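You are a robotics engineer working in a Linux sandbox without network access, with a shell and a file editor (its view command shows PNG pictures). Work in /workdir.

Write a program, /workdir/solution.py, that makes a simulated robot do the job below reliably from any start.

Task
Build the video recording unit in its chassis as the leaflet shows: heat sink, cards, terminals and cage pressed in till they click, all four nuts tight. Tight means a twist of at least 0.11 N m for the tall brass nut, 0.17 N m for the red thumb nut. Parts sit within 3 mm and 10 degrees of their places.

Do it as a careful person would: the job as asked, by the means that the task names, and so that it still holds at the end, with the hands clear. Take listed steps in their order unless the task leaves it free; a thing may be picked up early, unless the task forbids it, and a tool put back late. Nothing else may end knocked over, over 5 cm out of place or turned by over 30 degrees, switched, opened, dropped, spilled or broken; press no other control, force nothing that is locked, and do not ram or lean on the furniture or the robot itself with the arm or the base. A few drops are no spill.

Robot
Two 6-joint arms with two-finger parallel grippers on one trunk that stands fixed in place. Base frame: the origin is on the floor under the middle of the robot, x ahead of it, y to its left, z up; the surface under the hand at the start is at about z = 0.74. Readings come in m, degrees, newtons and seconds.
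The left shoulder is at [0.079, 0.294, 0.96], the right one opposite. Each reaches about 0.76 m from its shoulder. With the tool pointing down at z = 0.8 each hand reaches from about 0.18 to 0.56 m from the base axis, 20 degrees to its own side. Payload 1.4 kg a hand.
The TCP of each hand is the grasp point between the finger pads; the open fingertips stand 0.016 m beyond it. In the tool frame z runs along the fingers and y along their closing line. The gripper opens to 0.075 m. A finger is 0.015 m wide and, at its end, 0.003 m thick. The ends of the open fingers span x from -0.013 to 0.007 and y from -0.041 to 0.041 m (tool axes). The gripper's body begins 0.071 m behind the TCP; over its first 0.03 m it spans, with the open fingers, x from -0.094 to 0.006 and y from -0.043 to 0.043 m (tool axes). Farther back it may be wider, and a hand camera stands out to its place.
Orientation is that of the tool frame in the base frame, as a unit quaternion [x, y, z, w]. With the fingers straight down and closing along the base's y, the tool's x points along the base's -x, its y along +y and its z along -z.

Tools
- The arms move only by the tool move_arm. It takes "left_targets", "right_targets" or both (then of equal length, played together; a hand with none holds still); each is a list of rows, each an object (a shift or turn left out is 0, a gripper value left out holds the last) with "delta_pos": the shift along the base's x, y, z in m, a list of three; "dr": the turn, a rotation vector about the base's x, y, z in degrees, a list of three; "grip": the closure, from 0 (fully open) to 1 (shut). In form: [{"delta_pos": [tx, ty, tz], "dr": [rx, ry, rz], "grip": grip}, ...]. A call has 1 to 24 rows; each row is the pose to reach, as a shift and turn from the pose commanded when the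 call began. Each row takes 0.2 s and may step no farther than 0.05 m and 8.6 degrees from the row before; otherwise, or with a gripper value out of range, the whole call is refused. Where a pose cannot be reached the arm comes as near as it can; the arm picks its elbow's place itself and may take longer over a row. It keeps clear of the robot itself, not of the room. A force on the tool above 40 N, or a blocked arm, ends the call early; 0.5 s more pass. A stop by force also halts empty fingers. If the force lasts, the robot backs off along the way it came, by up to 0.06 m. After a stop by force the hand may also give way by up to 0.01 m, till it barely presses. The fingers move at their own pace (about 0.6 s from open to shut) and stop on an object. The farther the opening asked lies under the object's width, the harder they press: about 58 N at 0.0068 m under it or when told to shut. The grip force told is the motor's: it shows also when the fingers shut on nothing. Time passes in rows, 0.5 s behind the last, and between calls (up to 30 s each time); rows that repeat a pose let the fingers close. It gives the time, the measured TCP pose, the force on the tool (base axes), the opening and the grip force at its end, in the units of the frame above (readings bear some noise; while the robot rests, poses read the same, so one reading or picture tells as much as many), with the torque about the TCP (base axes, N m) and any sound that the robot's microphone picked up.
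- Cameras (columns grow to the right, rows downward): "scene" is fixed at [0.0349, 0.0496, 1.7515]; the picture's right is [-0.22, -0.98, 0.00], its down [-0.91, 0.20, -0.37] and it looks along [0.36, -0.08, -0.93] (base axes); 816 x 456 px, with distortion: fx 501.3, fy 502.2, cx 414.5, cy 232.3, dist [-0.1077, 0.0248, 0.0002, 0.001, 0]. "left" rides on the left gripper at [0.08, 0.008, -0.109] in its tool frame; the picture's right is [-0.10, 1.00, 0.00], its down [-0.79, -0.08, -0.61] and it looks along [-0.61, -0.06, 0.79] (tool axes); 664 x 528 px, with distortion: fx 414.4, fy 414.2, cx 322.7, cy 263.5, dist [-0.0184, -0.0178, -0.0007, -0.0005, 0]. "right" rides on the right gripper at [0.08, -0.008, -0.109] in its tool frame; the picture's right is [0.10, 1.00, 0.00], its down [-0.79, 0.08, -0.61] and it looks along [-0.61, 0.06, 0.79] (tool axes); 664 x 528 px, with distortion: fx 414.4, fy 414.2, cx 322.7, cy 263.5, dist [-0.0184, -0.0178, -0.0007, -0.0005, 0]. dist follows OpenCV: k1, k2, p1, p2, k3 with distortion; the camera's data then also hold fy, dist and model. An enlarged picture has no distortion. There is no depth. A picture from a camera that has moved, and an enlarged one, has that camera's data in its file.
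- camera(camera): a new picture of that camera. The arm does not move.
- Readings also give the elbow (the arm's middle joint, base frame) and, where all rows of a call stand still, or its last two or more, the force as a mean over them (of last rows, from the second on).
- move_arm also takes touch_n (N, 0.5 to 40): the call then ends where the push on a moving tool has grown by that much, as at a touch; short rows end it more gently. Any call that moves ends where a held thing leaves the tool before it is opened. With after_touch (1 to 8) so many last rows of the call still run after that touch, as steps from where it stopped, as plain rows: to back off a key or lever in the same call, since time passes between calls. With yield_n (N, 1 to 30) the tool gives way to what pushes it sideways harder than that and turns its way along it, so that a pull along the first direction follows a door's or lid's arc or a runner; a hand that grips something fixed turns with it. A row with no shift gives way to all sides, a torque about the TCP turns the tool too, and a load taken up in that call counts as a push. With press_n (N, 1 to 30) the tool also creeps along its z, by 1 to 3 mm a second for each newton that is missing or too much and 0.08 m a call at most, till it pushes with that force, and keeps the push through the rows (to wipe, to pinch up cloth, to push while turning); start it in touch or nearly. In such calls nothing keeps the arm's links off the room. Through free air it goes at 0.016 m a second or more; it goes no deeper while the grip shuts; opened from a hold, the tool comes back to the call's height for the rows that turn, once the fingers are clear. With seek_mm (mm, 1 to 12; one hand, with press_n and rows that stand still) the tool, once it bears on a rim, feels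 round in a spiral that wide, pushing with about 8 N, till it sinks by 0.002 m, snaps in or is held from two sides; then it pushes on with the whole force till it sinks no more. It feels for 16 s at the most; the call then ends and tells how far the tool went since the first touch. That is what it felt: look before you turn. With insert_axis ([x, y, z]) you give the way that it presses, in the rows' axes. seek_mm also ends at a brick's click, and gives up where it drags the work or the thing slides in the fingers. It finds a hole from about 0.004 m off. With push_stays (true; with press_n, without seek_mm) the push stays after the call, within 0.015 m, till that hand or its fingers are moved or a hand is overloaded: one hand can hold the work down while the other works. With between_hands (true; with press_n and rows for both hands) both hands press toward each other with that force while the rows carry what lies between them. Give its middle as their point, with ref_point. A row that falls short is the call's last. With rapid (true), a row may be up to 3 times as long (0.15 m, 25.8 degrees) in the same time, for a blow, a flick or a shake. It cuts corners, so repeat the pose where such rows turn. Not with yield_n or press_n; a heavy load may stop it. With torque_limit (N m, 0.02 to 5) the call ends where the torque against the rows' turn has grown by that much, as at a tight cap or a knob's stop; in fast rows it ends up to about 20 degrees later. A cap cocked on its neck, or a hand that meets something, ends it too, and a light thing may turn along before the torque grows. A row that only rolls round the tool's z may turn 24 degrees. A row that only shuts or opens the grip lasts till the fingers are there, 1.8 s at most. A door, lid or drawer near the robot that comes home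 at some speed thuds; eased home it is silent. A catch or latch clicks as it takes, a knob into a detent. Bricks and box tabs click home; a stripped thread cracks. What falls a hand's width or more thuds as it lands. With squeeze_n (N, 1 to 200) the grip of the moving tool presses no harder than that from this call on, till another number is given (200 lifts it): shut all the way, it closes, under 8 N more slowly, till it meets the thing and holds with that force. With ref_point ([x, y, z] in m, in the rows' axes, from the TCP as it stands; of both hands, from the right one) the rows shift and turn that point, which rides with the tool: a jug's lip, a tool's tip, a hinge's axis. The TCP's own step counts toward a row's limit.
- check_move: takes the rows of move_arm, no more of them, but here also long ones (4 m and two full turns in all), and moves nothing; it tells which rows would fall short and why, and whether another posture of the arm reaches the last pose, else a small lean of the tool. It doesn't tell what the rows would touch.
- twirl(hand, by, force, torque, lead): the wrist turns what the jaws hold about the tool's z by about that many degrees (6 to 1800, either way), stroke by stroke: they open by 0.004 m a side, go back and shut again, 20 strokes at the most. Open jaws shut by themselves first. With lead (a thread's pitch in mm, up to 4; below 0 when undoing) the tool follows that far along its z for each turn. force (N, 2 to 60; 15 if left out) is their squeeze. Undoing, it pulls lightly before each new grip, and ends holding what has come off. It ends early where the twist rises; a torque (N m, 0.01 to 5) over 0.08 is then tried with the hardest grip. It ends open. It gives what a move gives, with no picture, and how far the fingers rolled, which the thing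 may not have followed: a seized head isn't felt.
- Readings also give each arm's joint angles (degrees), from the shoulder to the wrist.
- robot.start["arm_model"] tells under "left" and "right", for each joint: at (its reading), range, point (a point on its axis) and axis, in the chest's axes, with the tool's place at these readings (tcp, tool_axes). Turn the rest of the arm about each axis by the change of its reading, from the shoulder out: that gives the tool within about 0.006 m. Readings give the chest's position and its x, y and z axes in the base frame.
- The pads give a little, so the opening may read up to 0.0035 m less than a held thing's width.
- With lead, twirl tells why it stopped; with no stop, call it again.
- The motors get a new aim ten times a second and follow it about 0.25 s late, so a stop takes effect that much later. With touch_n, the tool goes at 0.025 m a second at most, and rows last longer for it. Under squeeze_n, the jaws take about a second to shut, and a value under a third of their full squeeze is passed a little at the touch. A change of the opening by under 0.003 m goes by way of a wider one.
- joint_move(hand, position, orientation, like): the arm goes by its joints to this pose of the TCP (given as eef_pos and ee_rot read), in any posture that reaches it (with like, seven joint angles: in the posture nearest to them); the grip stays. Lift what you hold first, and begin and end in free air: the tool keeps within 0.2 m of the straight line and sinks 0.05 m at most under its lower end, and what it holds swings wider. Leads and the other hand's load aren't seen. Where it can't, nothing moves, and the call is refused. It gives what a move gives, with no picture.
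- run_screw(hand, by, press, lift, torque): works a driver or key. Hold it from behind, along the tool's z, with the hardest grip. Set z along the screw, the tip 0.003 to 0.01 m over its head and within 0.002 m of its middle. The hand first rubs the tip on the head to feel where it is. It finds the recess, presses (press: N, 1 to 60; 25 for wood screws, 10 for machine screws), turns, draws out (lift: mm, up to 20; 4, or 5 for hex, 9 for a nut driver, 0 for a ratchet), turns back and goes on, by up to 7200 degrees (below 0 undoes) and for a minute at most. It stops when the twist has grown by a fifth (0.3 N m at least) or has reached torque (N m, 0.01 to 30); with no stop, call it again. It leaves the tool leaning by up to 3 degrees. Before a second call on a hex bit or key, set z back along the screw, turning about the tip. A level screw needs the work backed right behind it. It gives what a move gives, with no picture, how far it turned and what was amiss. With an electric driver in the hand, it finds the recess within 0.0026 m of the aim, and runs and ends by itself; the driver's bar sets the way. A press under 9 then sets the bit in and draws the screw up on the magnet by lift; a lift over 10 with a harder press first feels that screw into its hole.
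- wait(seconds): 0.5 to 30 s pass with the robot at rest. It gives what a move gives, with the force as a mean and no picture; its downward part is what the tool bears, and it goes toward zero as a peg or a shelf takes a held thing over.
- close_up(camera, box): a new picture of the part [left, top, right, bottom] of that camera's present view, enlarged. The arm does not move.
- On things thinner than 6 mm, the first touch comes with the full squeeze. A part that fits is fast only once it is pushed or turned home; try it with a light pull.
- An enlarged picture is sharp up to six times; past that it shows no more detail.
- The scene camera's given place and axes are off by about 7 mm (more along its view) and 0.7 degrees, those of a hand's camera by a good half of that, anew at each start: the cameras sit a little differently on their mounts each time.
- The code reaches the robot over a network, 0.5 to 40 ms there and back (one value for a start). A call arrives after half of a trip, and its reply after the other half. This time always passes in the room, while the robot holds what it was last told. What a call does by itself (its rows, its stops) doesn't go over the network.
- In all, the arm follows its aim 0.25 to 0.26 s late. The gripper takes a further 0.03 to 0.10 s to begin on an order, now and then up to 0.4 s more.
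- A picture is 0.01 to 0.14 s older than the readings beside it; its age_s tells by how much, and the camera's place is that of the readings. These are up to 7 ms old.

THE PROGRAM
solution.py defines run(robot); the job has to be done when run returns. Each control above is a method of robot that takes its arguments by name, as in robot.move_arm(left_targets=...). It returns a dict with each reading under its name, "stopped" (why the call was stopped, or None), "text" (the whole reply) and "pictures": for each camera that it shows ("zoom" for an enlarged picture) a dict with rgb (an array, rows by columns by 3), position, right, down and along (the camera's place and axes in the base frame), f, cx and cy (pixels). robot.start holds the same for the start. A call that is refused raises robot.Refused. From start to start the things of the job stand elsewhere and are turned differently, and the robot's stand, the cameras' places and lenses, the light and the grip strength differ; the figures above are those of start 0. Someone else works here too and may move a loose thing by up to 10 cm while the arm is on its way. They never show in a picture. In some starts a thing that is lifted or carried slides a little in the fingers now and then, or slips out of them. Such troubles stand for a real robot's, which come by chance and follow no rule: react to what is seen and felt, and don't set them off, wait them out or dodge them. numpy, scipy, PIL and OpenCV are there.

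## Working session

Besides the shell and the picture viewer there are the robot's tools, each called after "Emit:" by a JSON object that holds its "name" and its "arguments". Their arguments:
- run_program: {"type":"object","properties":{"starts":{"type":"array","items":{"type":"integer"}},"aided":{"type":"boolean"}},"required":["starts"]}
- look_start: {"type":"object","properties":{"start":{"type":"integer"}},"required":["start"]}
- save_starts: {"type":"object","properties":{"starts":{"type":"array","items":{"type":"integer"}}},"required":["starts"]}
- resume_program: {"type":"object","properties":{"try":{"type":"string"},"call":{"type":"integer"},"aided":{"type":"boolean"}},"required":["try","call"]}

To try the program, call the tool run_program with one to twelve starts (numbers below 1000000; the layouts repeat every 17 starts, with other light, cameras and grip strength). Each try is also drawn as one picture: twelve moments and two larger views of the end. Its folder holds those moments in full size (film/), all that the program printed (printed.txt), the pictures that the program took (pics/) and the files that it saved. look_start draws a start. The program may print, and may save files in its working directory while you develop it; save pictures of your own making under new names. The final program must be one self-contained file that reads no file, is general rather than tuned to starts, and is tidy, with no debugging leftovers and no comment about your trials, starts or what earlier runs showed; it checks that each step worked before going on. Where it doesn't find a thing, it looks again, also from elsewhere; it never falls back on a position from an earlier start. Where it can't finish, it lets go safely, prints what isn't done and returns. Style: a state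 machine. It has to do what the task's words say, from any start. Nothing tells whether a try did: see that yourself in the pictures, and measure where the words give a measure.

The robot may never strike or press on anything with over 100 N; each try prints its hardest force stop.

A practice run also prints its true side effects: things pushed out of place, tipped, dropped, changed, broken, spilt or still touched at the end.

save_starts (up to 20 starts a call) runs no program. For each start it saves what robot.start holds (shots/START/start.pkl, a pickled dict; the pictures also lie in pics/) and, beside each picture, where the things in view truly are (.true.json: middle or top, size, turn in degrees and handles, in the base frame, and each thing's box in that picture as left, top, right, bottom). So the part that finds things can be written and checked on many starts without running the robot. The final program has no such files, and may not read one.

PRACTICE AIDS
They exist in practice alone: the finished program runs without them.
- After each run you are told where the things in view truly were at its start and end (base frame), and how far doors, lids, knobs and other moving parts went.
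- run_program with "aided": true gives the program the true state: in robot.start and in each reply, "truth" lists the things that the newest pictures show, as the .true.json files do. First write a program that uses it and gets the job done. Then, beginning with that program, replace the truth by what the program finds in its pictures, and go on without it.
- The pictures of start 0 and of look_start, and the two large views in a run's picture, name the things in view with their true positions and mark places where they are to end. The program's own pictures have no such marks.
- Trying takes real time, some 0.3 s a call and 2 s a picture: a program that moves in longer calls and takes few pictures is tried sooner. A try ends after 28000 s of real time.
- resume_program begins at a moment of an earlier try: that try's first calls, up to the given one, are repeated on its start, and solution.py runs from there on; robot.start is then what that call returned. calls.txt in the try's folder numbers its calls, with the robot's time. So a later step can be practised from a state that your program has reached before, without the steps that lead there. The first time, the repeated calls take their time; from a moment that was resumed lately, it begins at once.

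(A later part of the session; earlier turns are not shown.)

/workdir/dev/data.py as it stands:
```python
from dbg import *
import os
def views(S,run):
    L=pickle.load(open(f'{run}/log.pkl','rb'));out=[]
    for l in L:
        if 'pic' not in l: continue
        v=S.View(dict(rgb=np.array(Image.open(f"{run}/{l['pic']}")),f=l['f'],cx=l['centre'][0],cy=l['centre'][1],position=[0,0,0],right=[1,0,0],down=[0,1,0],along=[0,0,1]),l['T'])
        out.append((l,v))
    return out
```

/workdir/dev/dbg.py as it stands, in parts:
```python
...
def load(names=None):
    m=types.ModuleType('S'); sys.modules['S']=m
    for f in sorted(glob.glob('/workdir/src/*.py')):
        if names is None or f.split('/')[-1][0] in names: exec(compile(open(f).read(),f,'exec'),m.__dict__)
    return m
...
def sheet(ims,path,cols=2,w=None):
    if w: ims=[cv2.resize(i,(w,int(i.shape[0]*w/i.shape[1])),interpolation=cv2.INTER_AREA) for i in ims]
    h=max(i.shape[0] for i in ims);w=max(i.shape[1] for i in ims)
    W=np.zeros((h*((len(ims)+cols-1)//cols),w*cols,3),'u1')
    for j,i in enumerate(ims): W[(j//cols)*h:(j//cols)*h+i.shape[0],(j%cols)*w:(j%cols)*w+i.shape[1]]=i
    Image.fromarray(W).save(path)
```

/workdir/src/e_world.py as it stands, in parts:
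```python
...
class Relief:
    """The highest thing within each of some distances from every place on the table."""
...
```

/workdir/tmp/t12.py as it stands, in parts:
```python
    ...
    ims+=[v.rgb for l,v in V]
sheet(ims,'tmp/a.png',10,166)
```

Emit:
{"name": "run_program", "arguments": {"starts": [0,1,2,4,5,7,8,9,10,11,13,14], "aided": true}}

```text
start 0: the program ran to its end; ended at 64 s after 65 calls; force stops 0; side effects: none; picture: runs/011_start0/film.png
truly, at the start (base frame, m): main board middle [0.379, 0.344, 0.747], turned -88.0 degrees; coin cell middle [0.389, 0.065, 0.76], turned -90.0 degrees; cooling fan middle [0.278, -0.129, 0.745], turned 84.0 degrees; dust filter middle [0.365, 0.005, 0.778], turned -90.0 degrees; video disk middle [0.4, -0.17, 0.785], turned -90.0 degrees; video disk middle [0.4, -0.235, 0.785], turned -90.0 degrees; recorder lid middle [0.548, -0.239, 0.791], turned 81.0 degrees; tall brass nut middle [0.654, 0.196, 0.761], turned 33.0 degrees; tall brass nut middle [0.369, -0.037, 0.761], turned -177.0 degrees; heat sink middle [0.606, 0.131, 0.759], turned -176.0 degrees; memory card middle [0.485, 0.155, 0.764], turned -90.0 degrees; power card middle [0.284, 0.157, 0.756], turned 30.0 degrees; alarm terminal middle [0.355, 0.181, 0.759], turned 29.0 degrees; alarm terminal middle [0.272, -0.076, 0.749], turned -96.0 degrees; disk cage middle [0.4, -0.085, 0.77], turned -90.0 degrees; red thumb nut middle [0.314, -0.327, 0.757], turned 113.0 degrees
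truly, at the end (base frame, m): main board middle [0.379, 0.344, 0.747], turned -88.0 degrees; cooling fan middle [0.278, -0.129, 0.745], turned 84.0 degrees; dust filter middle [0.365, 0.005, 0.778], turned -90.0 degrees; video disk middle [0.4, -0.17, 0.785], turned -90.0 degrees; video disk middle [0.4, -0.235, 0.785], turned -90.0 degrees; recorder lid middle [0.548, -0.239, 0.791], turned 81.0 degrees; tall brass nut middle [0.654, 0.196, 0.761], turned 33.0 degrees; tall brass nut middle [0.369, -0.037, 0.761], turned -177.0 degrees; heat sink middle [0.606, 0.131, 0.759], turned -176.0 degrees; memory card middle [0.485, 0.155, 0.764], turned -90.0 degrees; power card middle [0.284, 0.157, 0.756], turned 30.0 degrees; alarm terminal middle [0.355, 0.181, 0.759], turned 29.0 degrees; alarm terminal middle [0.272, -0.076, 0.749], turned -96.0 degrees; disk cage middle [0.4, -0.085, 0.77], turned -90.0 degrees; red thumb nut middle [0.314, -0.327, 0.757], turned 113.0 degrees; red thumb nut middle [0.376, -0.276, 0.757], turned 113.0 degrees
left mount 0.88 0.57(15) 0.58(2) 0.57(2) 0.68(4) 0.65(3) 0.68(1) 0.64(2)
right mount 0.83 0.68(16) 0.62(1) 0.68(1) 0.55(3) 0.00(2) 0.62(4) 0.00(2)

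start 1: the program ran to its end; ended at 61 s after 54 calls; force stops 0; side effects: none; picture: runs/011_start1/film.png
truly, at the start (base frame, m): main board middle [0.642, 0.267, 0.765], turned -90.0 degrees; coin cell middle [0.439, 0.115, 0.76], turned -90.0 degrees; cooling fan middle [0.377, 0.276, 0.77], turned 167.0 degrees; dust filter middle [0.415, 0.055, 0.778], turned -90.0 degrees; video disk middle [0.45, -0.12, 0.785], turned -90.0 degrees; video disk middle [0.45, -0.185, 0.785], turned -90.0 degrees; recorder lid middle [0.61, -0.181, 0.791], turned 89.0 degrees; tall brass nut middle [0.518, 0.045, 0.761], turned 176.0 degrees; tall brass nut middle [0.669, 0.182, 0.761], turned -133.0 degrees; heat sink middle [0.604, 0.168, 0.759], turned -80.0 degrees; memory card middle [0.535, 0.205, 0.764], turned -90.0 degrees; power card middle [0.361, 0.189, 0.755], turned -23.0 degrees; alarm terminal middle [0.486, 0.325, 0.759], turned 62.0 degrees; alarm terminal middle [0.338, 0.331, 0.752], turned -158.0 degrees; disk cage middle [0.357, -0.001, 0.77], turned -178.0 degrees; red thumb nut middle [0.328, -0.108, 0.747], turned 143.0 degrees
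truly, at the end (base frame, m): main board middle [0.642, 0.267, 0.765], turned -90.0 degrees; cooling fan middle [0.377, 0.276, 0.77], turned 167.0 degrees; dust filter middle [0.415, 0.055, 0.778], turned -90.0 degrees; video disk middle [0.45, -0.12, 0.785], turned -90.0 degrees; video disk middle [0.45, -0.185, 0.785], turned -90.0 degrees; recorder lid middle [0.61, -0.181, 0.791], turned 89.0 degrees; tall brass nut middle [0.518, 0.045, 0.761], turned 176.0 degrees; tall brass nut middle [0.669, 0.182, 0.761], turned -133.0 degrees; heat sink middle [0.604, 0.168, 0.759], turned -80.0 degrees; memory card middle [0.535, 0.205, 0.764], turned -90.0 degrees; power card middle [0.361, 0.189, 0.755], turned -23.0 degrees; alarm terminal middle [0.486, 0.325, 0.759], turned 62.0 degrees; alarm terminal middle [0.338, 0.331, 0.752], turned -158.0 degrees; disk cage middle [0.357, -0.001, 0.77], turned -178.0 degrees; red thumb nut middle [0.328, -0.108, 0.747], turned 143.0 degrees; red thumb nut middle [0.501, -0.26, 0.757], turned -155.0 degrees
left mount 0.76 0.55(8) 0.62(3) 0.55(1) 0.65(4) 0.63(2) 0.58(1)
right mount 0.89 0.48(12) 0.52(2) 0.52(2) 0.45(5) 0.51(1) 0.44(2) 0.59(3)

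start 2: the program ran to its end; ended at 67 s after 57 calls; force stops 0; side effects: none; picture: runs/011_start2/film.png
truly, at the start (base frame, m): main board middle [0.636, 0.11, 0.765], turned -22.0 degrees; coin cell middle [0.439, -0.035, 0.76], turned -90.0 degrees; cooling fan middle [0.334, -0.329, 0.765], turned 158.0 degrees; dust filter middle [0.415, -0.095, 0.778], turned -90.0 degrees; video disk middle [0.45, -0.27, 0.785], turned -90.0 degrees; video disk middle [0.45, -0.335, 0.785], turned -90.0 degrees; recorder lid middle [0.618, -0.338, 0.791], turned -90.0 degrees; tall brass nut middle [0.74, 0.107, 0.751], turned -59.0 degrees; tall brass nut middle [0.478, -0.086, 0.761], turned 90.0 degrees; heat sink middle [0.51, 0.189, 0.757], turned -45.0 degrees; memory card middle [0.535, 0.055, 0.764], turned -90.0 degrees; power card middle [0.414, 0.198, 0.747], turned -109.0 degrees; alarm terminal middle [0.337, 0.017, 0.749], turned 120.0 degrees; alarm terminal middle [0.442, -0.078, 0.759], turned 163.0 degrees; disk cage middle [0.346, -0.12, 0.768], turned 11.0 degrees; red thumb nut middle [0.408, -0.222, 0.757], turned -37.0 degrees
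truly, at the end (base frame, m): main board middle [0.636, 0.11, 0.765], turned -22.0 degrees; coin cell middle [0.439, -0.035, 0.76], turned -90.0 degrees; cooling fan middle [0.334, -0.329, 0.765], turned 158.0 degrees; dust filter middle [0.415, -0.095, 0.778], turned -90.0 degrees; video disk middle [0.45, -0.27, 0.785], turned -90.0 degrees; video disk middle [0.45, -0.335, 0.785], turned -90.0 degrees; recorder lid middle [0.618, -0.338, 0.791], turned -90.0 degrees; tall brass nut middle [0.74, 0.107, 0.751], turned -59.0 degrees; tall brass nut middle [0.478, -0.086, 0.761], turned 90.0 degrees; heat sink middle [0.51, 0.189, 0.757], turned -45.0 degrees; memory card middle [0.535, 0.055, 0.764], turned -90.0 degrees; power card middle [0.414, 0.198, 0.747], turned -109.0 degrees; alarm terminal middle [0.337, 0.017, 0.749], turned 120.0 degrees; alarm terminal middle [0.442, -0.078, 0.759], turned 163.0 degrees; disk cage middle [0.346, -0.12, 0.768], turned 11.0 degrees; red thumb nut middle [0.408, -0.222, 0.757], turned -37.0 degrees
left mount 0.88 0.49(24) 0.60(18) 0.00(2) 0.54(9) 0.59(6) 0.00(1) 0.55(2) 0.00(2)
right mount 0.81 0.56(8) 0.52(4) 0.56(2) 0.55(2) 0.48(3) 0.59(2)

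start 4: the program ran to its end; ended at 66 s after 55 calls; force stops 0; side effects: none; picture: runs/011_start4/film.png
truly, at the start (base frame, m): main board middle [0.563, 0.079, 0.765], turned -180.0 degrees; coin cell middle [0.389, -0.035, 0.76], turned -90.0 degrees; cooling fan middle [0.455, 0.144, 0.77], turned -2.0 degrees; dust filter middle [0.365, -0.095, 0.778], turned -90.0 degrees; video disk middle [0.4, -0.27, 0.785], turned -90.0 degrees; video disk middle [0.4, -0.335, 0.785], turned -90.0 degrees; recorder lid middle [0.568, -0.338, 0.791], turned -90.0 degrees; tall brass nut middle [0.309, -0.111, 0.761], turned 106.0 degrees; tall brass nut middle [0.366, -0.234, 0.761], turned 95.0 degrees; heat sink middle [0.443, 0.247, 0.749], turned 45.0 degrees; memory card middle [0.485, 0.055, 0.764], turned -90.0 degrees; power card middle [0.291, -0.065, 0.756], turned -18.0 degrees; alarm terminal middle [0.345, 0.199, 0.749], turned -7.0 degrees; alarm terminal middle [0.324, 0.021, 0.759], turned 45.0 degrees; disk cage middle [0.4, -0.185, 0.77], turned -90.0 degrees; red thumb nut middle [0.325, -0.394, 0.757], turned 66.0 degrees
truly, at the end (base frame, m): main board middle [0.563, 0.079, 0.765], turned -180.0 degrees; coin cell middle [0.389, -0.035, 0.76], turned -90.0 degrees; cooling fan middle [0.455, 0.144, 0.77], turned -2.0 degrees; dust filter middle [0.365, -0.095, 0.778], turned -90.0 degrees; video disk middle [0.4, -0.27, 0.785], turned -90.0 degrees; video disk middle [0.4, -0.335, 0.785], turned -90.0 degrees; recorder lid middle [0.568, -0.338, 0.791], turned -90.0 degrees; tall brass nut middle [0.309, -0.111, 0.761], turned 106.0 degrees; tall brass nut middle [0.366, -0.234, 0.761], turned 95.0 degrees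; heat sink middle [0.443, 0.247, 0.749], turned 45.0 degrees; memory card middle [0.485, 0.055, 0.764], turned -90.0 degrees; power card middle [0.291, -0.065, 0.756], turned -18.0 degrees; alarm terminal middle [0.345, 0.199, 0.749], turned -7.0 degrees; alarm terminal middle [0.324, 0.021, 0.759], turned 45.0 degrees; disk cage middle [0.4, -0.185, 0.77], turned -90.0 degrees; red thumb nut middle [0.325, -0.394, 0.757], turned 66.0 degrees
left mount 0.82 0.55(14) 0.60(3) 0.63(3) 0.70(5) 0.62(4) 0.63(2) 0.64(3)
right mount 0.87 0.62(11) 0.59(2) 0.52(1) 0.55(1) 0.44(1) 0.55(1) 0.46(3)

start 5: the program ran to its end; ended at 59 s after 56 calls; force stops 0; side effects: none; picture: runs/011_start5/film.png
truly, at the start (base frame, m): main board middle [0.566, 0.188, 0.765], turned -13.0 degrees; coin cell middle [0.389, 0.015, 0.76], turned -90.0 degrees; cooling fan middle [0.354, 0.247, 0.76], turned 24.0 degrees; dust filter middle [0.365, -0.045, 0.778], turned -90.0 degrees; video disk middle [0.4, -0.22, 0.785], turned -90.0 degrees; video disk middle [0.4, -0.285, 0.785], turned -90.0 degrees; recorder lid middle [0.568, -0.288, 0.791], turned -90.0 degrees; tall brass nut middle [0.479, 0.241, 0.751], turned 0.0 degrees; tall brass nut middle [0.312, 0.082, 0.761], turned -37.0 degrees; heat sink middle [0.298, 0.036, 0.757], turned 128.0 degrees; memory card middle [0.485, 0.105, 0.764], turned -90.0 degrees; power card middle [0.441, 0.223, 0.755], turned 76.0 degrees; alarm terminal middle [0.434, 0.295, 0.749], turned -174.0 degrees; alarm terminal middle [0.41, -0.055, 0.76], turned -75.0 degrees; disk cage middle [0.4, -0.135, 0.77], turned -90.0 degrees; red thumb nut middle [0.42, -0.323, 0.757], turned -15.0 degrees
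truly, at the end (base frame, m): main board middle [0.566, 0.188, 0.765], turned -13.0 degrees; coin cell middle [0.389, 0.015, 0.76], turned -90.0 degrees; cooling fan middle [0.354, 0.247, 0.76], turned 24.0 degrees; dust filter middle [0.365, -0.045, 0.778], turned -90.0 degrees; video disk middle [0.4, -0.285, 0.785], turned -90.0 degrees; recorder lid middle [0.568, -0.288, 0.791], turned -90.0 degrees; tall brass nut middle [0.479, 0.241, 0.751], turned 0.0 degrees; tall brass nut middle [0.312, 0.082, 0.761], turned -37.0 degrees; memory card middle [0.485, 0.105, 0.764], turned -90.0 degrees; power card middle [0.441, 0.223, 0.755], turned 76.0 degrees; alarm terminal middle [0.434, 0.295, 0.749], turned -174.0 degrees; alarm terminal middle [0.41, -0.055, 0.76], turned -75.0 degrees; disk cage middle [0.4, -0.135, 0.77], turned -90.0 degrees; red thumb nut middle [0.42, -0.323, 0.757], turned -15.0 degrees; red thumb nut middle [0.339, -0.364, 0.757], turned 74.0 degrees; red t-shirt middle [0.42, -0.57, 0.773]
left mount 0.75 0.60(9) 0.61(4) 0.62(2) 0.57(2) 0.65(1) 0.63(1) 0.78(3)
right mount 0.83 0.62(8) 0.62(0) 0.62(1) 0.58(1) 0.64(2) 0.53(3)

start 7: the program ran to its end; ended at 60 s after 56 calls; force stops 0; side effects: none; picture: runs/011_start7/film.png
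truly, at the start (base frame, m): main board middle [0.642, 0.267, 0.765], turned -90.0 degrees; coin cell middle [0.439, 0.115, 0.76], turned -90.0 degrees; cooling fan middle [0.475, 0.012, 0.77], turned -170.0 degrees; dust filter middle [0.415, 0.055, 0.778], turned -90.0 degrees; video disk middle [0.45, -0.12, 0.785], turned -90.0 degrees; video disk middle [0.45, -0.185, 0.785], turned -90.0 degrees; recorder lid middle [0.618, -0.188, 0.791], turned -90.0 degrees; tall brass nut middle [0.528, 0.274, 0.761], turned 63.0 degrees; tall brass nut middle [0.414, 0.344, 0.751], turned 59.0 degrees; heat sink middle [0.384, 0.213, 0.759], turned -167.0 degrees; memory card middle [0.535, 0.205, 0.764], turned -90.0 degrees; power card middle [0.346, 0.135, 0.756], turned -170.0 degrees; alarm terminal middle [0.335, 0.313, 0.745], turned -87.0 degrees; alarm terminal middle [0.534, 0.351, 0.745], turned 22.0 degrees; disk cage middle [0.383, -0.015, 0.77], turned -92.0 degrees; red thumb nut middle [0.336, -0.151, 0.747], turned -171.0 degrees
truly, at the end (base frame, m): main board middle [0.642, 0.267, 0.765], turned -90.0 degrees; cooling fan middle [0.475, 0.012, 0.77], turned -170.0 degrees; dust filter middle [0.415, 0.055, 0.778], turned -90.0 degrees; video disk middle [0.45, -0.12, 0.785], turned -90.0 degrees; video disk middle [0.45, -0.185, 0.785], turned -90.0 degrees; recorder lid middle [0.618, -0.188, 0.791], turned -90.0 degrees; tall brass nut middle [0.528, 0.274, 0.761], turned 63.0 degrees; tall brass nut middle [0.414, 0.344, 0.751], turned 59.0 degrees; heat sink middle [0.384, 0.213, 0.759], turned -167.0 degrees; memory card middle [0.535, 0.205, 0.764], turned -90.0 degrees; power card middle [0.346, 0.135, 0.756], turned -170.0 degrees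; alarm terminal middle [0.335, 0.313, 0.745], turned -87.0 degrees; alarm terminal middle [0.534, 0.351, 0.745], turned 22.0 degrees; disk cage middle [0.383, -0.015, 0.77], turned -92.0 degrees; red thumb nut middle [0.336, -0.151, 0.747], turned -171.0 degrees; red thumb nut middle [0.471, -0.04, 0.757], turned -18.0 degrees
left mount 0.88 0.57(26) 0.57(4) 0.59(2) 0.59(2) 0.66(2) 0.61(2)
right mount 0.82 0.57(26) 0.54(1) 0.60(1) 0.58(3) 0.53(2) 0.48(5) 0.57(3)

start 8: the program ran to its end; ended at 59 s after 57 calls; force stops 0; side effects: none; picture: runs/011_start8/film.png
truly, at the start (base frame, m): main board middle [0.592, 0.167, 0.765], turned -90.0 degrees; coin cell middle [0.389, 0.015, 0.76], turned -90.0 degrees; cooling fan middle [0.397, 0.274, 0.76], turned 54.0 degrees; dust filter middle [0.365, -0.045, 0.778], turned -90.0 degrees; video disk middle [0.4, -0.22, 0.785], turned -90.0 degrees; video disk middle [0.4, -0.285, 0.785], turned -90.0 degrees; recorder lid middle [0.568, -0.288, 0.791], turned -90.0 degrees; tall brass nut middle [0.374, 0.092, 0.761], turned -154.0 degrees; tall brass nut middle [0.447, 0.132, 0.761], turned -70.0 degrees; heat sink middle [0.465, 0.275, 0.749], turned 62.0 degrees; memory card middle [0.485, 0.105, 0.764], turned -90.0 degrees; power card middle [0.312, 0.134, 0.755], turned -59.0 degrees; alarm terminal middle [0.52, 0.083, 0.759], turned 162.0 degrees; alarm terminal middle [0.369, 0.132, 0.759], turned 168.0 degrees; disk cage middle [0.312, -0.075, 0.77], turned 5.0 degrees; red thumb nut middle [0.391, -0.339, 0.757], turned 19.0 degrees
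truly, at the end (base frame, m): main board middle [0.592, 0.167, 0.765], turned -90.0 degrees; coin cell middle [0.389, 0.015, 0.76], turned -90.0 degrees; dust filter middle [0.365, -0.045, 0.778], turned -90.0 degrees; video disk middle [0.4, -0.22, 0.785], turned -90.0 degrees; video disk middle [0.4, -0.285, 0.785], turned -90.0 degrees; recorder lid middle [0.568, -0.288, 0.791], turned -90.0 degrees; tall brass nut middle [0.447, 0.132, 0.761], turned -70.0 degrees; heat sink middle [0.465, 0.275, 0.749], turned 62.0 degrees; memory card middle [0.485, 0.105, 0.764], turned -90.0 degrees; power card middle [0.312, 0.134, 0.755], turned -59.0 degrees; alarm terminal middle [0.52, 0.083, 0.759], turned 162.0 degrees; disk cage middle [0.312, -0.075, 0.77], turned 5.0 degrees; red thumb nut middle [0.391, -0.339, 0.757], turned 19.0 degrees; red thumb nut middle [0.419, -0.141, 0.757], turned -9.0 degrees; red t-shirt middle [0.42, -0.57, 0.773]; grey washing basket middle [0.43, -0.576, 0.76], turned -90.0 degrees
left mount 0.85 0.57(25) 0.54(4) 0.56(3) 0.56(1) 0.62(2) 0.66(2) 0.59(2) 0.59(2)
right mount 0.87 0.58(22) 0.63(4) 0.55(3) 0.49(2) 0.59(1) 0.46(2)

start 9: the program crashed; ended at 61 s after 59 calls; force stops 0; side effects: none; picture: runs/011_start9/film.png
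truly, at the start (base frame, m): main board middle [0.577, 0.227, 0.765], turned -70.0 degrees; coin cell middle [0.389, 0.065, 0.76], turned -90.0 degrees; cooling fan middle [0.291, 0.235, 0.766], turned 1.0 degrees; dust filter middle [0.365, 0.005, 0.778], turned -90.0 degrees; video disk middle [0.4, -0.17, 0.785], turned -90.0 degrees; video disk middle [0.4, -0.235, 0.785], turned -90.0 degrees; recorder lid middle [0.568, -0.238, 0.791], turned -90.0 degrees; tall brass nut middle [0.369, 0.182, 0.761], turned -24.0 degrees; tall brass nut middle [0.344, 0.239, 0.761], turned 151.0 degrees; heat sink middle [0.313, 0.135, 0.759], turned 147.0 degrees; memory card middle [0.485, 0.155, 0.764], turned -90.0 degrees; power card middle [0.426, 0.346, 0.756], turned 119.0 degrees; alarm terminal middle [0.27, 0.083, 0.749], turned -90.0 degrees; alarm terminal middle [0.313, 0.039, 0.759], turned -17.0 degrees; disk cage middle [0.351, -0.088, 0.77], turned 16.0 degrees; red thumb nut middle [0.424, -0.272, 0.757], turned 83.0 degrees
truly, at the end (base frame, m): main board middle [0.577, 0.227, 0.765], turned -70.0 degrees; cooling fan middle [0.291, 0.235, 0.766], turned 1.0 degrees; dust filter middle [0.365, 0.005, 0.778], turned -90.0 degrees; video disk middle [0.4, -0.17, 0.785], turned -90.0 degrees; video disk middle [0.4, -0.235, 0.785], turned -90.0 degrees; recorder lid middle [0.568, -0.238, 0.791], turned -90.0 degrees; tall brass nut middle [0.369, 0.182, 0.761], turned -24.0 degrees; tall brass nut middle [0.344, 0.239, 0.761], turned 151.0 degrees; heat sink middle [0.313, 0.135, 0.759], turned 147.0 degrees; memory card middle [0.485, 0.155, 0.764], turned -90.0 degrees; power card middle [0.426, 0.346, 0.756], turned 119.0 degrees; alarm terminal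 middle [0.27, 0.083, 0.749], turned -90.0 degrees; alarm terminal middle [0.313, 0.039, 0.759], turned -17.0 degrees; disk cage middle [0.351, -0.088, 0.77], turned 16.0 degrees; red thumb nut middle [0.424, -0.272, 0.757], turned 83.0 degrees; red thumb nut middle [0.292, -0.321, 0.752], turned -70.0 degrees
left mount 0.79 0.53(15) 0.54(2) 0.56(5) 0.55(1) 0.60(2) 0.60(3) 0.53(3)
right mount 0.86 Traceback (most recent call last):
  File "<frozen runpy>", line 203, in _run_module_as_main
  File "<frozen runpy>", line 88, in _run_code
  File "/workdir/dev/collect.py", line 52, in run
    c=np.array(t['centre'])*1000-K;r=np.linalg.norm(t['size'])*500
                                                    ~^^^^^^^^
KeyError: 'size'

start 10: the program ran to its end; ended at 67 s after 56 calls; force stops 0; side effects: none; picture: runs/011_start10/film.png
truly, at the start (base frame, m): main board middle [0.542, 0.267, 0.765], turned -90.0 degrees; coin cell middle [0.339, 0.115, 0.76], turned -90.0 degrees; cooling fan middle [0.413, 0.254, 0.77], turned -170.0 degrees; dust filter middle [0.315, 0.055, 0.778], turned -90.0 degrees; video disk middle [0.35, -0.12, 0.785], turned -90.0 degrees; video disk middle [0.35, -0.185, 0.785], turned -90.0 degrees; recorder lid middle [0.518, -0.188, 0.791], turned -90.0 degrees; tall brass nut middle [0.34, 0.354, 0.751], turned -68.0 degrees; tall brass nut middle [0.265, 0.267, 0.761], turned 151.0 degrees; heat sink middle [0.287, 0.197, 0.759], turned 58.0 degrees; memory card middle [0.435, 0.205, 0.764], turned -90.0 degrees; power card middle [0.391, 0.11, 0.755], turned 40.0 degrees; alarm terminal middle [0.429, 0.358, 0.745], turned -178.0 degrees; alarm terminal middle [0.303, 0.106, 0.759], turned 155.0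 degrees; disk cage middle [0.306, -0.022, 0.77], turned 81.0 degrees; red thumb nut middle [0.272, -0.215, 0.757], turned -12.0 degrees
truly, at the end (base frame, m): main board middle [0.542, 0.267, 0.765], turned -90.0 degrees; dust filter middle [0.315, 0.055, 0.778], turned -90.0 degrees; video disk middle [0.35, -0.12, 0.785], turned -90.0 degrees; video disk middle [0.35, -0.185, 0.785], turned -90.0 degrees; recorder lid middle [0.518, -0.188, 0.791], turned -90.0 degrees; tall brass nut middle [0.265, 0.267, 0.761], turned 151.0 degrees; heat sink middle [0.287, 0.197, 0.759], turned 58.0 degrees; memory card middle [0.435, 0.205, 0.764], turned -90.0 degrees; power card middle [0.391, 0.11, 0.755], turned 40.0 degrees; alarm terminal middle [0.303, 0.106, 0.759], turned 155.0 degrees; disk cage middle [0.306, -0.022, 0.77], turned 81.0 degrees; red thumb nut middle [0.272, -0.215, 0.757], turned -12.0 degrees; red thumb nut middle [0.24, -0.268, 0.747], turned 139.0 degrees; red t-shirt middle [0.37, -0.47, 0.773]; grey washing basket middle [0.38, -0.476, 0.76], turned -90.0 degrees; teal t-shirt middle [0.624, 0.501, 0.772]
left mount 0.86 0.60(12) 0.57(2) 0.61(4) 0.73(1) 0.53(1) 0.69(2) 0.77(3) 0.61(3)
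right mount 0.90 0.56(14) 0.60(1) 0.55(2) 0.57(4) 0.48(2) 0.50(3) 0.65(3)

start 11: the program crashed; ended at 33 s after 28 calls; force stops 0; side effects: none; picture: runs/011_start11/film.png
truly, at the start (base frame, m): main board middle [0.525, 0.268, 0.764], turned -146.0 degrees; coin cell middle [0.339, 0.165, 0.76], turned -90.0 degrees; cooling fan middle [0.233, -0.156, 0.765], turned 160.0 degrees; dust filter middle [0.315, 0.105, 0.778], turned -90.0 degrees; video disk middle [0.35, -0.07, 0.785], turned -90.0 degrees; video disk middle [0.35, -0.135, 0.785], turned -90.0 degrees; recorder lid middle [0.518, -0.138, 0.791], turned -90.0 degrees; tall brass nut middle [0.41, 0.414, 0.751], turned -120.0 degrees; tall brass nut middle [0.427, -0.05, 0.761], turned -2.0 degrees; heat sink middle [0.302, 0.218, 0.759], turned -175.0 degrees; memory card middle [0.435, 0.255, 0.764], turned -90.0 degrees; power card middle [0.408, 0.29, 0.755], turned 177.0 degrees; alarm terminal middle [0.434, 0.403, 0.745], turned 0.0 degrees; alarm terminal middle [0.242, 0.164, 0.745], turned 177.0 degrees; disk cage middle [0.35, 0.015, 0.77], turned -90.0 degrees; red thumb nut middle [0.352, -0.168, 0.757], turned -90.0 degrees
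truly, at the end (base frame, m): main board middle [0.525, 0.268, 0.764], turned -146.0 degrees; coin cell middle [0.339, 0.165, 0.76], turned -90.0 degrees; cooling fan middle [0.233, -0.156, 0.765], turned 160.0 degrees; dust filter middle [0.315, 0.105, 0.778], turned -90.0 degrees; video disk middle [0.35, -0.07, 0.785], turned -90.0 degrees; video disk middle [0.35, -0.135, 0.785], turned -90.0 degrees; recorder lid middle [0.518, -0.138, 0.791], turned -90.0 degrees; tall brass nut middle [0.41, 0.414, 0.751], turned -120.0 degrees; tall brass nut middle [0.427, -0.05, 0.761], turned -2.0 degrees; heat sink middle [0.302, 0.218, 0.759], turned -175.0 degrees; memory card middle [0.435, 0.255, 0.764], turned -90.0 degrees; power card middle [0.408, 0.29, 0.755], turned 177.0 degrees; alarm terminal middle [0.434, 0.403, 0.745], turned 0.0 degrees; alarm terminal middle [0.242, 0.164, 0.745], turned 177.0 degrees; disk cage middle [0.35, 0.015, 0.77], turned -90.0 degrees; red thumb nut middle [0.352, -0.168, 0.757], turned -90.0 degrees
left mount 0.79 Traceback (most recent call last):
  File "<frozen runpy>", line 203, in _run_module_as_main
  File "<frozen runpy>", line 88, in _run_code
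  File "/workdir/dev/collect.py", line 52, in run
    c=np.array(t['centre'])*1000-K;r=np.linalg.norm(t['size'])*500
                                                    ~^^^^^^^^
KeyError: 'size'

start 13: the program ran to its end; ended at 64 s after 53 calls; force stops 0; side effects: none; picture: runs/011_start13/film.png
truly, at the start (base frame, m): main board middle [0.238, 0.235, 0.76], turned 57.0 degrees; coin cell middle [0.289, 0.115, 0.76], turned -90.0 degrees; cooling fan middle [0.18, -0.072, 0.76], turned 109.0 degrees; dust filter middle [0.265, 0.055, 0.778], turned -90.0 degrees; video disk middle [0.3, -0.12, 0.785], turned -90.0 degrees; video disk middle [0.3, -0.185, 0.785], turned -90.0 degrees; recorder lid middle [0.468, -0.188, 0.791], turned -90.0 degrees; tall brass nut middle [0.401, 0.253, 0.761], turned 90.0 degrees; tall brass nut middle [0.367, 0.385, 0.751], turned -138.0 degrees; heat sink middle [0.218, 0.365, 0.749], turned -48.0 degrees; memory card middle [0.385, 0.205, 0.764], turned -90.0 degrees; power card middle [0.19, 0.056, 0.748], turned 0.0 degrees; alarm terminal middle [0.324, 0.351, 0.745], turned -12.0 degrees; alarm terminal middle [0.297, 0.034, 0.759], turned 117.0 degrees; disk cage middle [0.3, -0.035, 0.77], turned -90.0 degrees; red thumb nut middle [0.187, -0.164, 0.747], turned -80.0 degrees
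truly, at the end (base frame, m): main board middle [0.238, 0.235, 0.76], turned 57.0 degrees; coin cell middle [0.289, 0.115, 0.76], turned -90.0 degrees; cooling fan middle [0.18, -0.072, 0.76], turned 109.0 degrees; dust filter middle [0.265, 0.055, 0.778], turned -90.0 degrees; video disk middle [0.3, -0.12, 0.785], turned -90.0 degrees; video disk middle [0.3, -0.185, 0.785], turned -90.0 degrees; recorder lid middle [0.468, -0.188, 0.791], turned -90.0 degrees; tall brass nut middle [0.401, 0.253, 0.761], turned 90.0 degrees; tall brass nut middle [0.367, 0.385, 0.751], turned -138.0 degrees; heat sink middle [0.218, 0.365, 0.749], turned -48.0 degrees; memory card middle [0.385, 0.205, 0.764], turned -90.0 degrees; power card middle [0.19, 0.056, 0.748], turned 0.0 degrees; alarm terminal middle [0.324, 0.351, 0.745], turned -12.0 degrees; alarm terminal middle [0.297, 0.034, 0.759], turned 117.0 degrees; disk cage middle [0.3, -0.035, 0.77], turned -90.0 degrees; red thumb nut middle [0.187, -0.164, 0.747], turned -80.0 degrees
left mount 0.88 0.52(26) 0.58(5) 0.55(2) 0.60(2) 0.62(1) 0.61(2) 0.65(2)
right mount 0.88 0.57(29) 0.56(1) 0.56(1) 0.55(2) 0.60(2) 0.54(2)

start 14: the program crashed; ended at 53 s after 45 calls; force stops 0; side effects: none; picture: runs/011_start14/film.png
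truly, at the start (base frame, m): main board middle [0.592, 0.167, 0.765], turned -90.0 degrees; coin cell middle [0.389, 0.015, 0.76], turned -90.0 degrees; cooling fan middle [0.325, 0.145, 0.77], turned -97.0 degrees; dust filter middle [0.365, -0.045, 0.778], turned -90.0 degrees; video disk middle [0.4, -0.22, 0.785], turned -90.0 degrees; video disk middle [0.4, -0.285, 0.785], turned -90.0 degrees; recorder lid middle [0.568, -0.288, 0.791], turned -90.0 degrees; tall brass nut middle [0.495, 0.21, 0.761], turned 141.0 degrees; tall brass nut middle [0.319, -0.041, 0.761], turned -10.0 degrees; heat sink middle [0.43, 0.286, 0.749], turned 171.0 degrees; memory card middle [0.485, 0.105, 0.764], turned -90.0 degrees; power card middle [0.434, 0.121, 0.755], turned -85.0 degrees; alarm terminal middle [0.344, 0.225, 0.759], turned -149.0 degrees; alarm terminal middle [0.434, 0.08, 0.759], turned -176.0 degrees; disk cage middle [0.361, -0.141, 0.77], turned 67.0 degrees; red thumb nut middle [0.292, -0.387, 0.749], turned -16.0 degrees
truly, at the end (base frame, m): main board middle [0.592, 0.167, 0.765], turned -90.0 degrees; coin cell middle [0.389, 0.015, 0.76], turned -90.0 degrees; cooling fan middle [0.325, 0.145, 0.77], turned -97.0 degrees; dust filter middle [0.365, -0.045, 0.778], turned -90.0 degrees; video disk middle [0.4, -0.22, 0.785], turned -90.0 degrees; video disk middle [0.4, -0.285, 0.785], turned -90.0 degrees; recorder lid middle [0.568, -0.288, 0.791], turned -90.0 degrees; tall brass nut middle [0.495, 0.21, 0.761], turned 141.0 degrees; tall brass nut middle [0.319, -0.041, 0.761], turned -10.0 degrees; heat sink middle [0.43, 0.286, 0.749], turned 171.0 degrees; memory card middle [0.485, 0.105, 0.764], turned -90.0 degrees; power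 card middle [0.434, 0.121, 0.755], turned -85.0 degrees; alarm terminal middle [0.344, 0.225, 0.759], turned -149.0 degrees; alarm terminal middle [0.434, 0.08, 0.759], turned -176.0 degrees; disk cage middle [0.361, -0.141, 0.77], turned 67.0 degrees; red thumb nut middle [0.292, -0.387, 0.749], turned -16.0 degrees
left mount 0.86 0.52(11) 0.50(4) 0.55(6) 0.62(0) 0.60(2) 0.54(2) 0.55(2)
right mount 0.85 Traceback (most recent call last):
  File "<frozen runpy>", line 203, in _run_module_as_main
  File "<frozen runpy>", line 88, in _run_code
  File "/workdir/dev/collect.py", line 52, in run
    c=np.array(t['centre'])*1000-K;r=np.linalg.norm(t['size'])*500
                                                    ~^^^^^^^^
KeyError: 'size'
```

```bash
cd /workdir
cat > tmp/t14.py <<'EOF'
import sys,time,json,re; sys.path.insert(0,'/workdir/dev')
from data import *
S=load();globals().update({k:v for k,v in S.__dict__.items() if not k.startswith('_')})
ims=[]
for r in sorted(glob.glob('runs/01[01]_start*')):
    if not os.path.exists(r+'/log.pkl'): continue
    for l,v in views(S,r):
        if l['name']=='zoom' and l['thing']['name'] in sys.argv[1:]:
            im=np.clip((v.rgb/255)**.7*280,0,255).astype('u1')[60:470,127:537].copy()
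            cv2.putText(im,r[14:]+' y%d t%d'%(l['thing']['yaw'],l['thing']['tilt']),(5,30),0,1,(255,255,0),2);ims.append(im)
sheet(ims[:28],'tmp/a.png',7,220)
EOF
rm -f tmp/a.png; OMP_NUM_THREADS=1 python tmp/t14.py 'cooling fan' 'dust filter'
```

```text
(no output)
```

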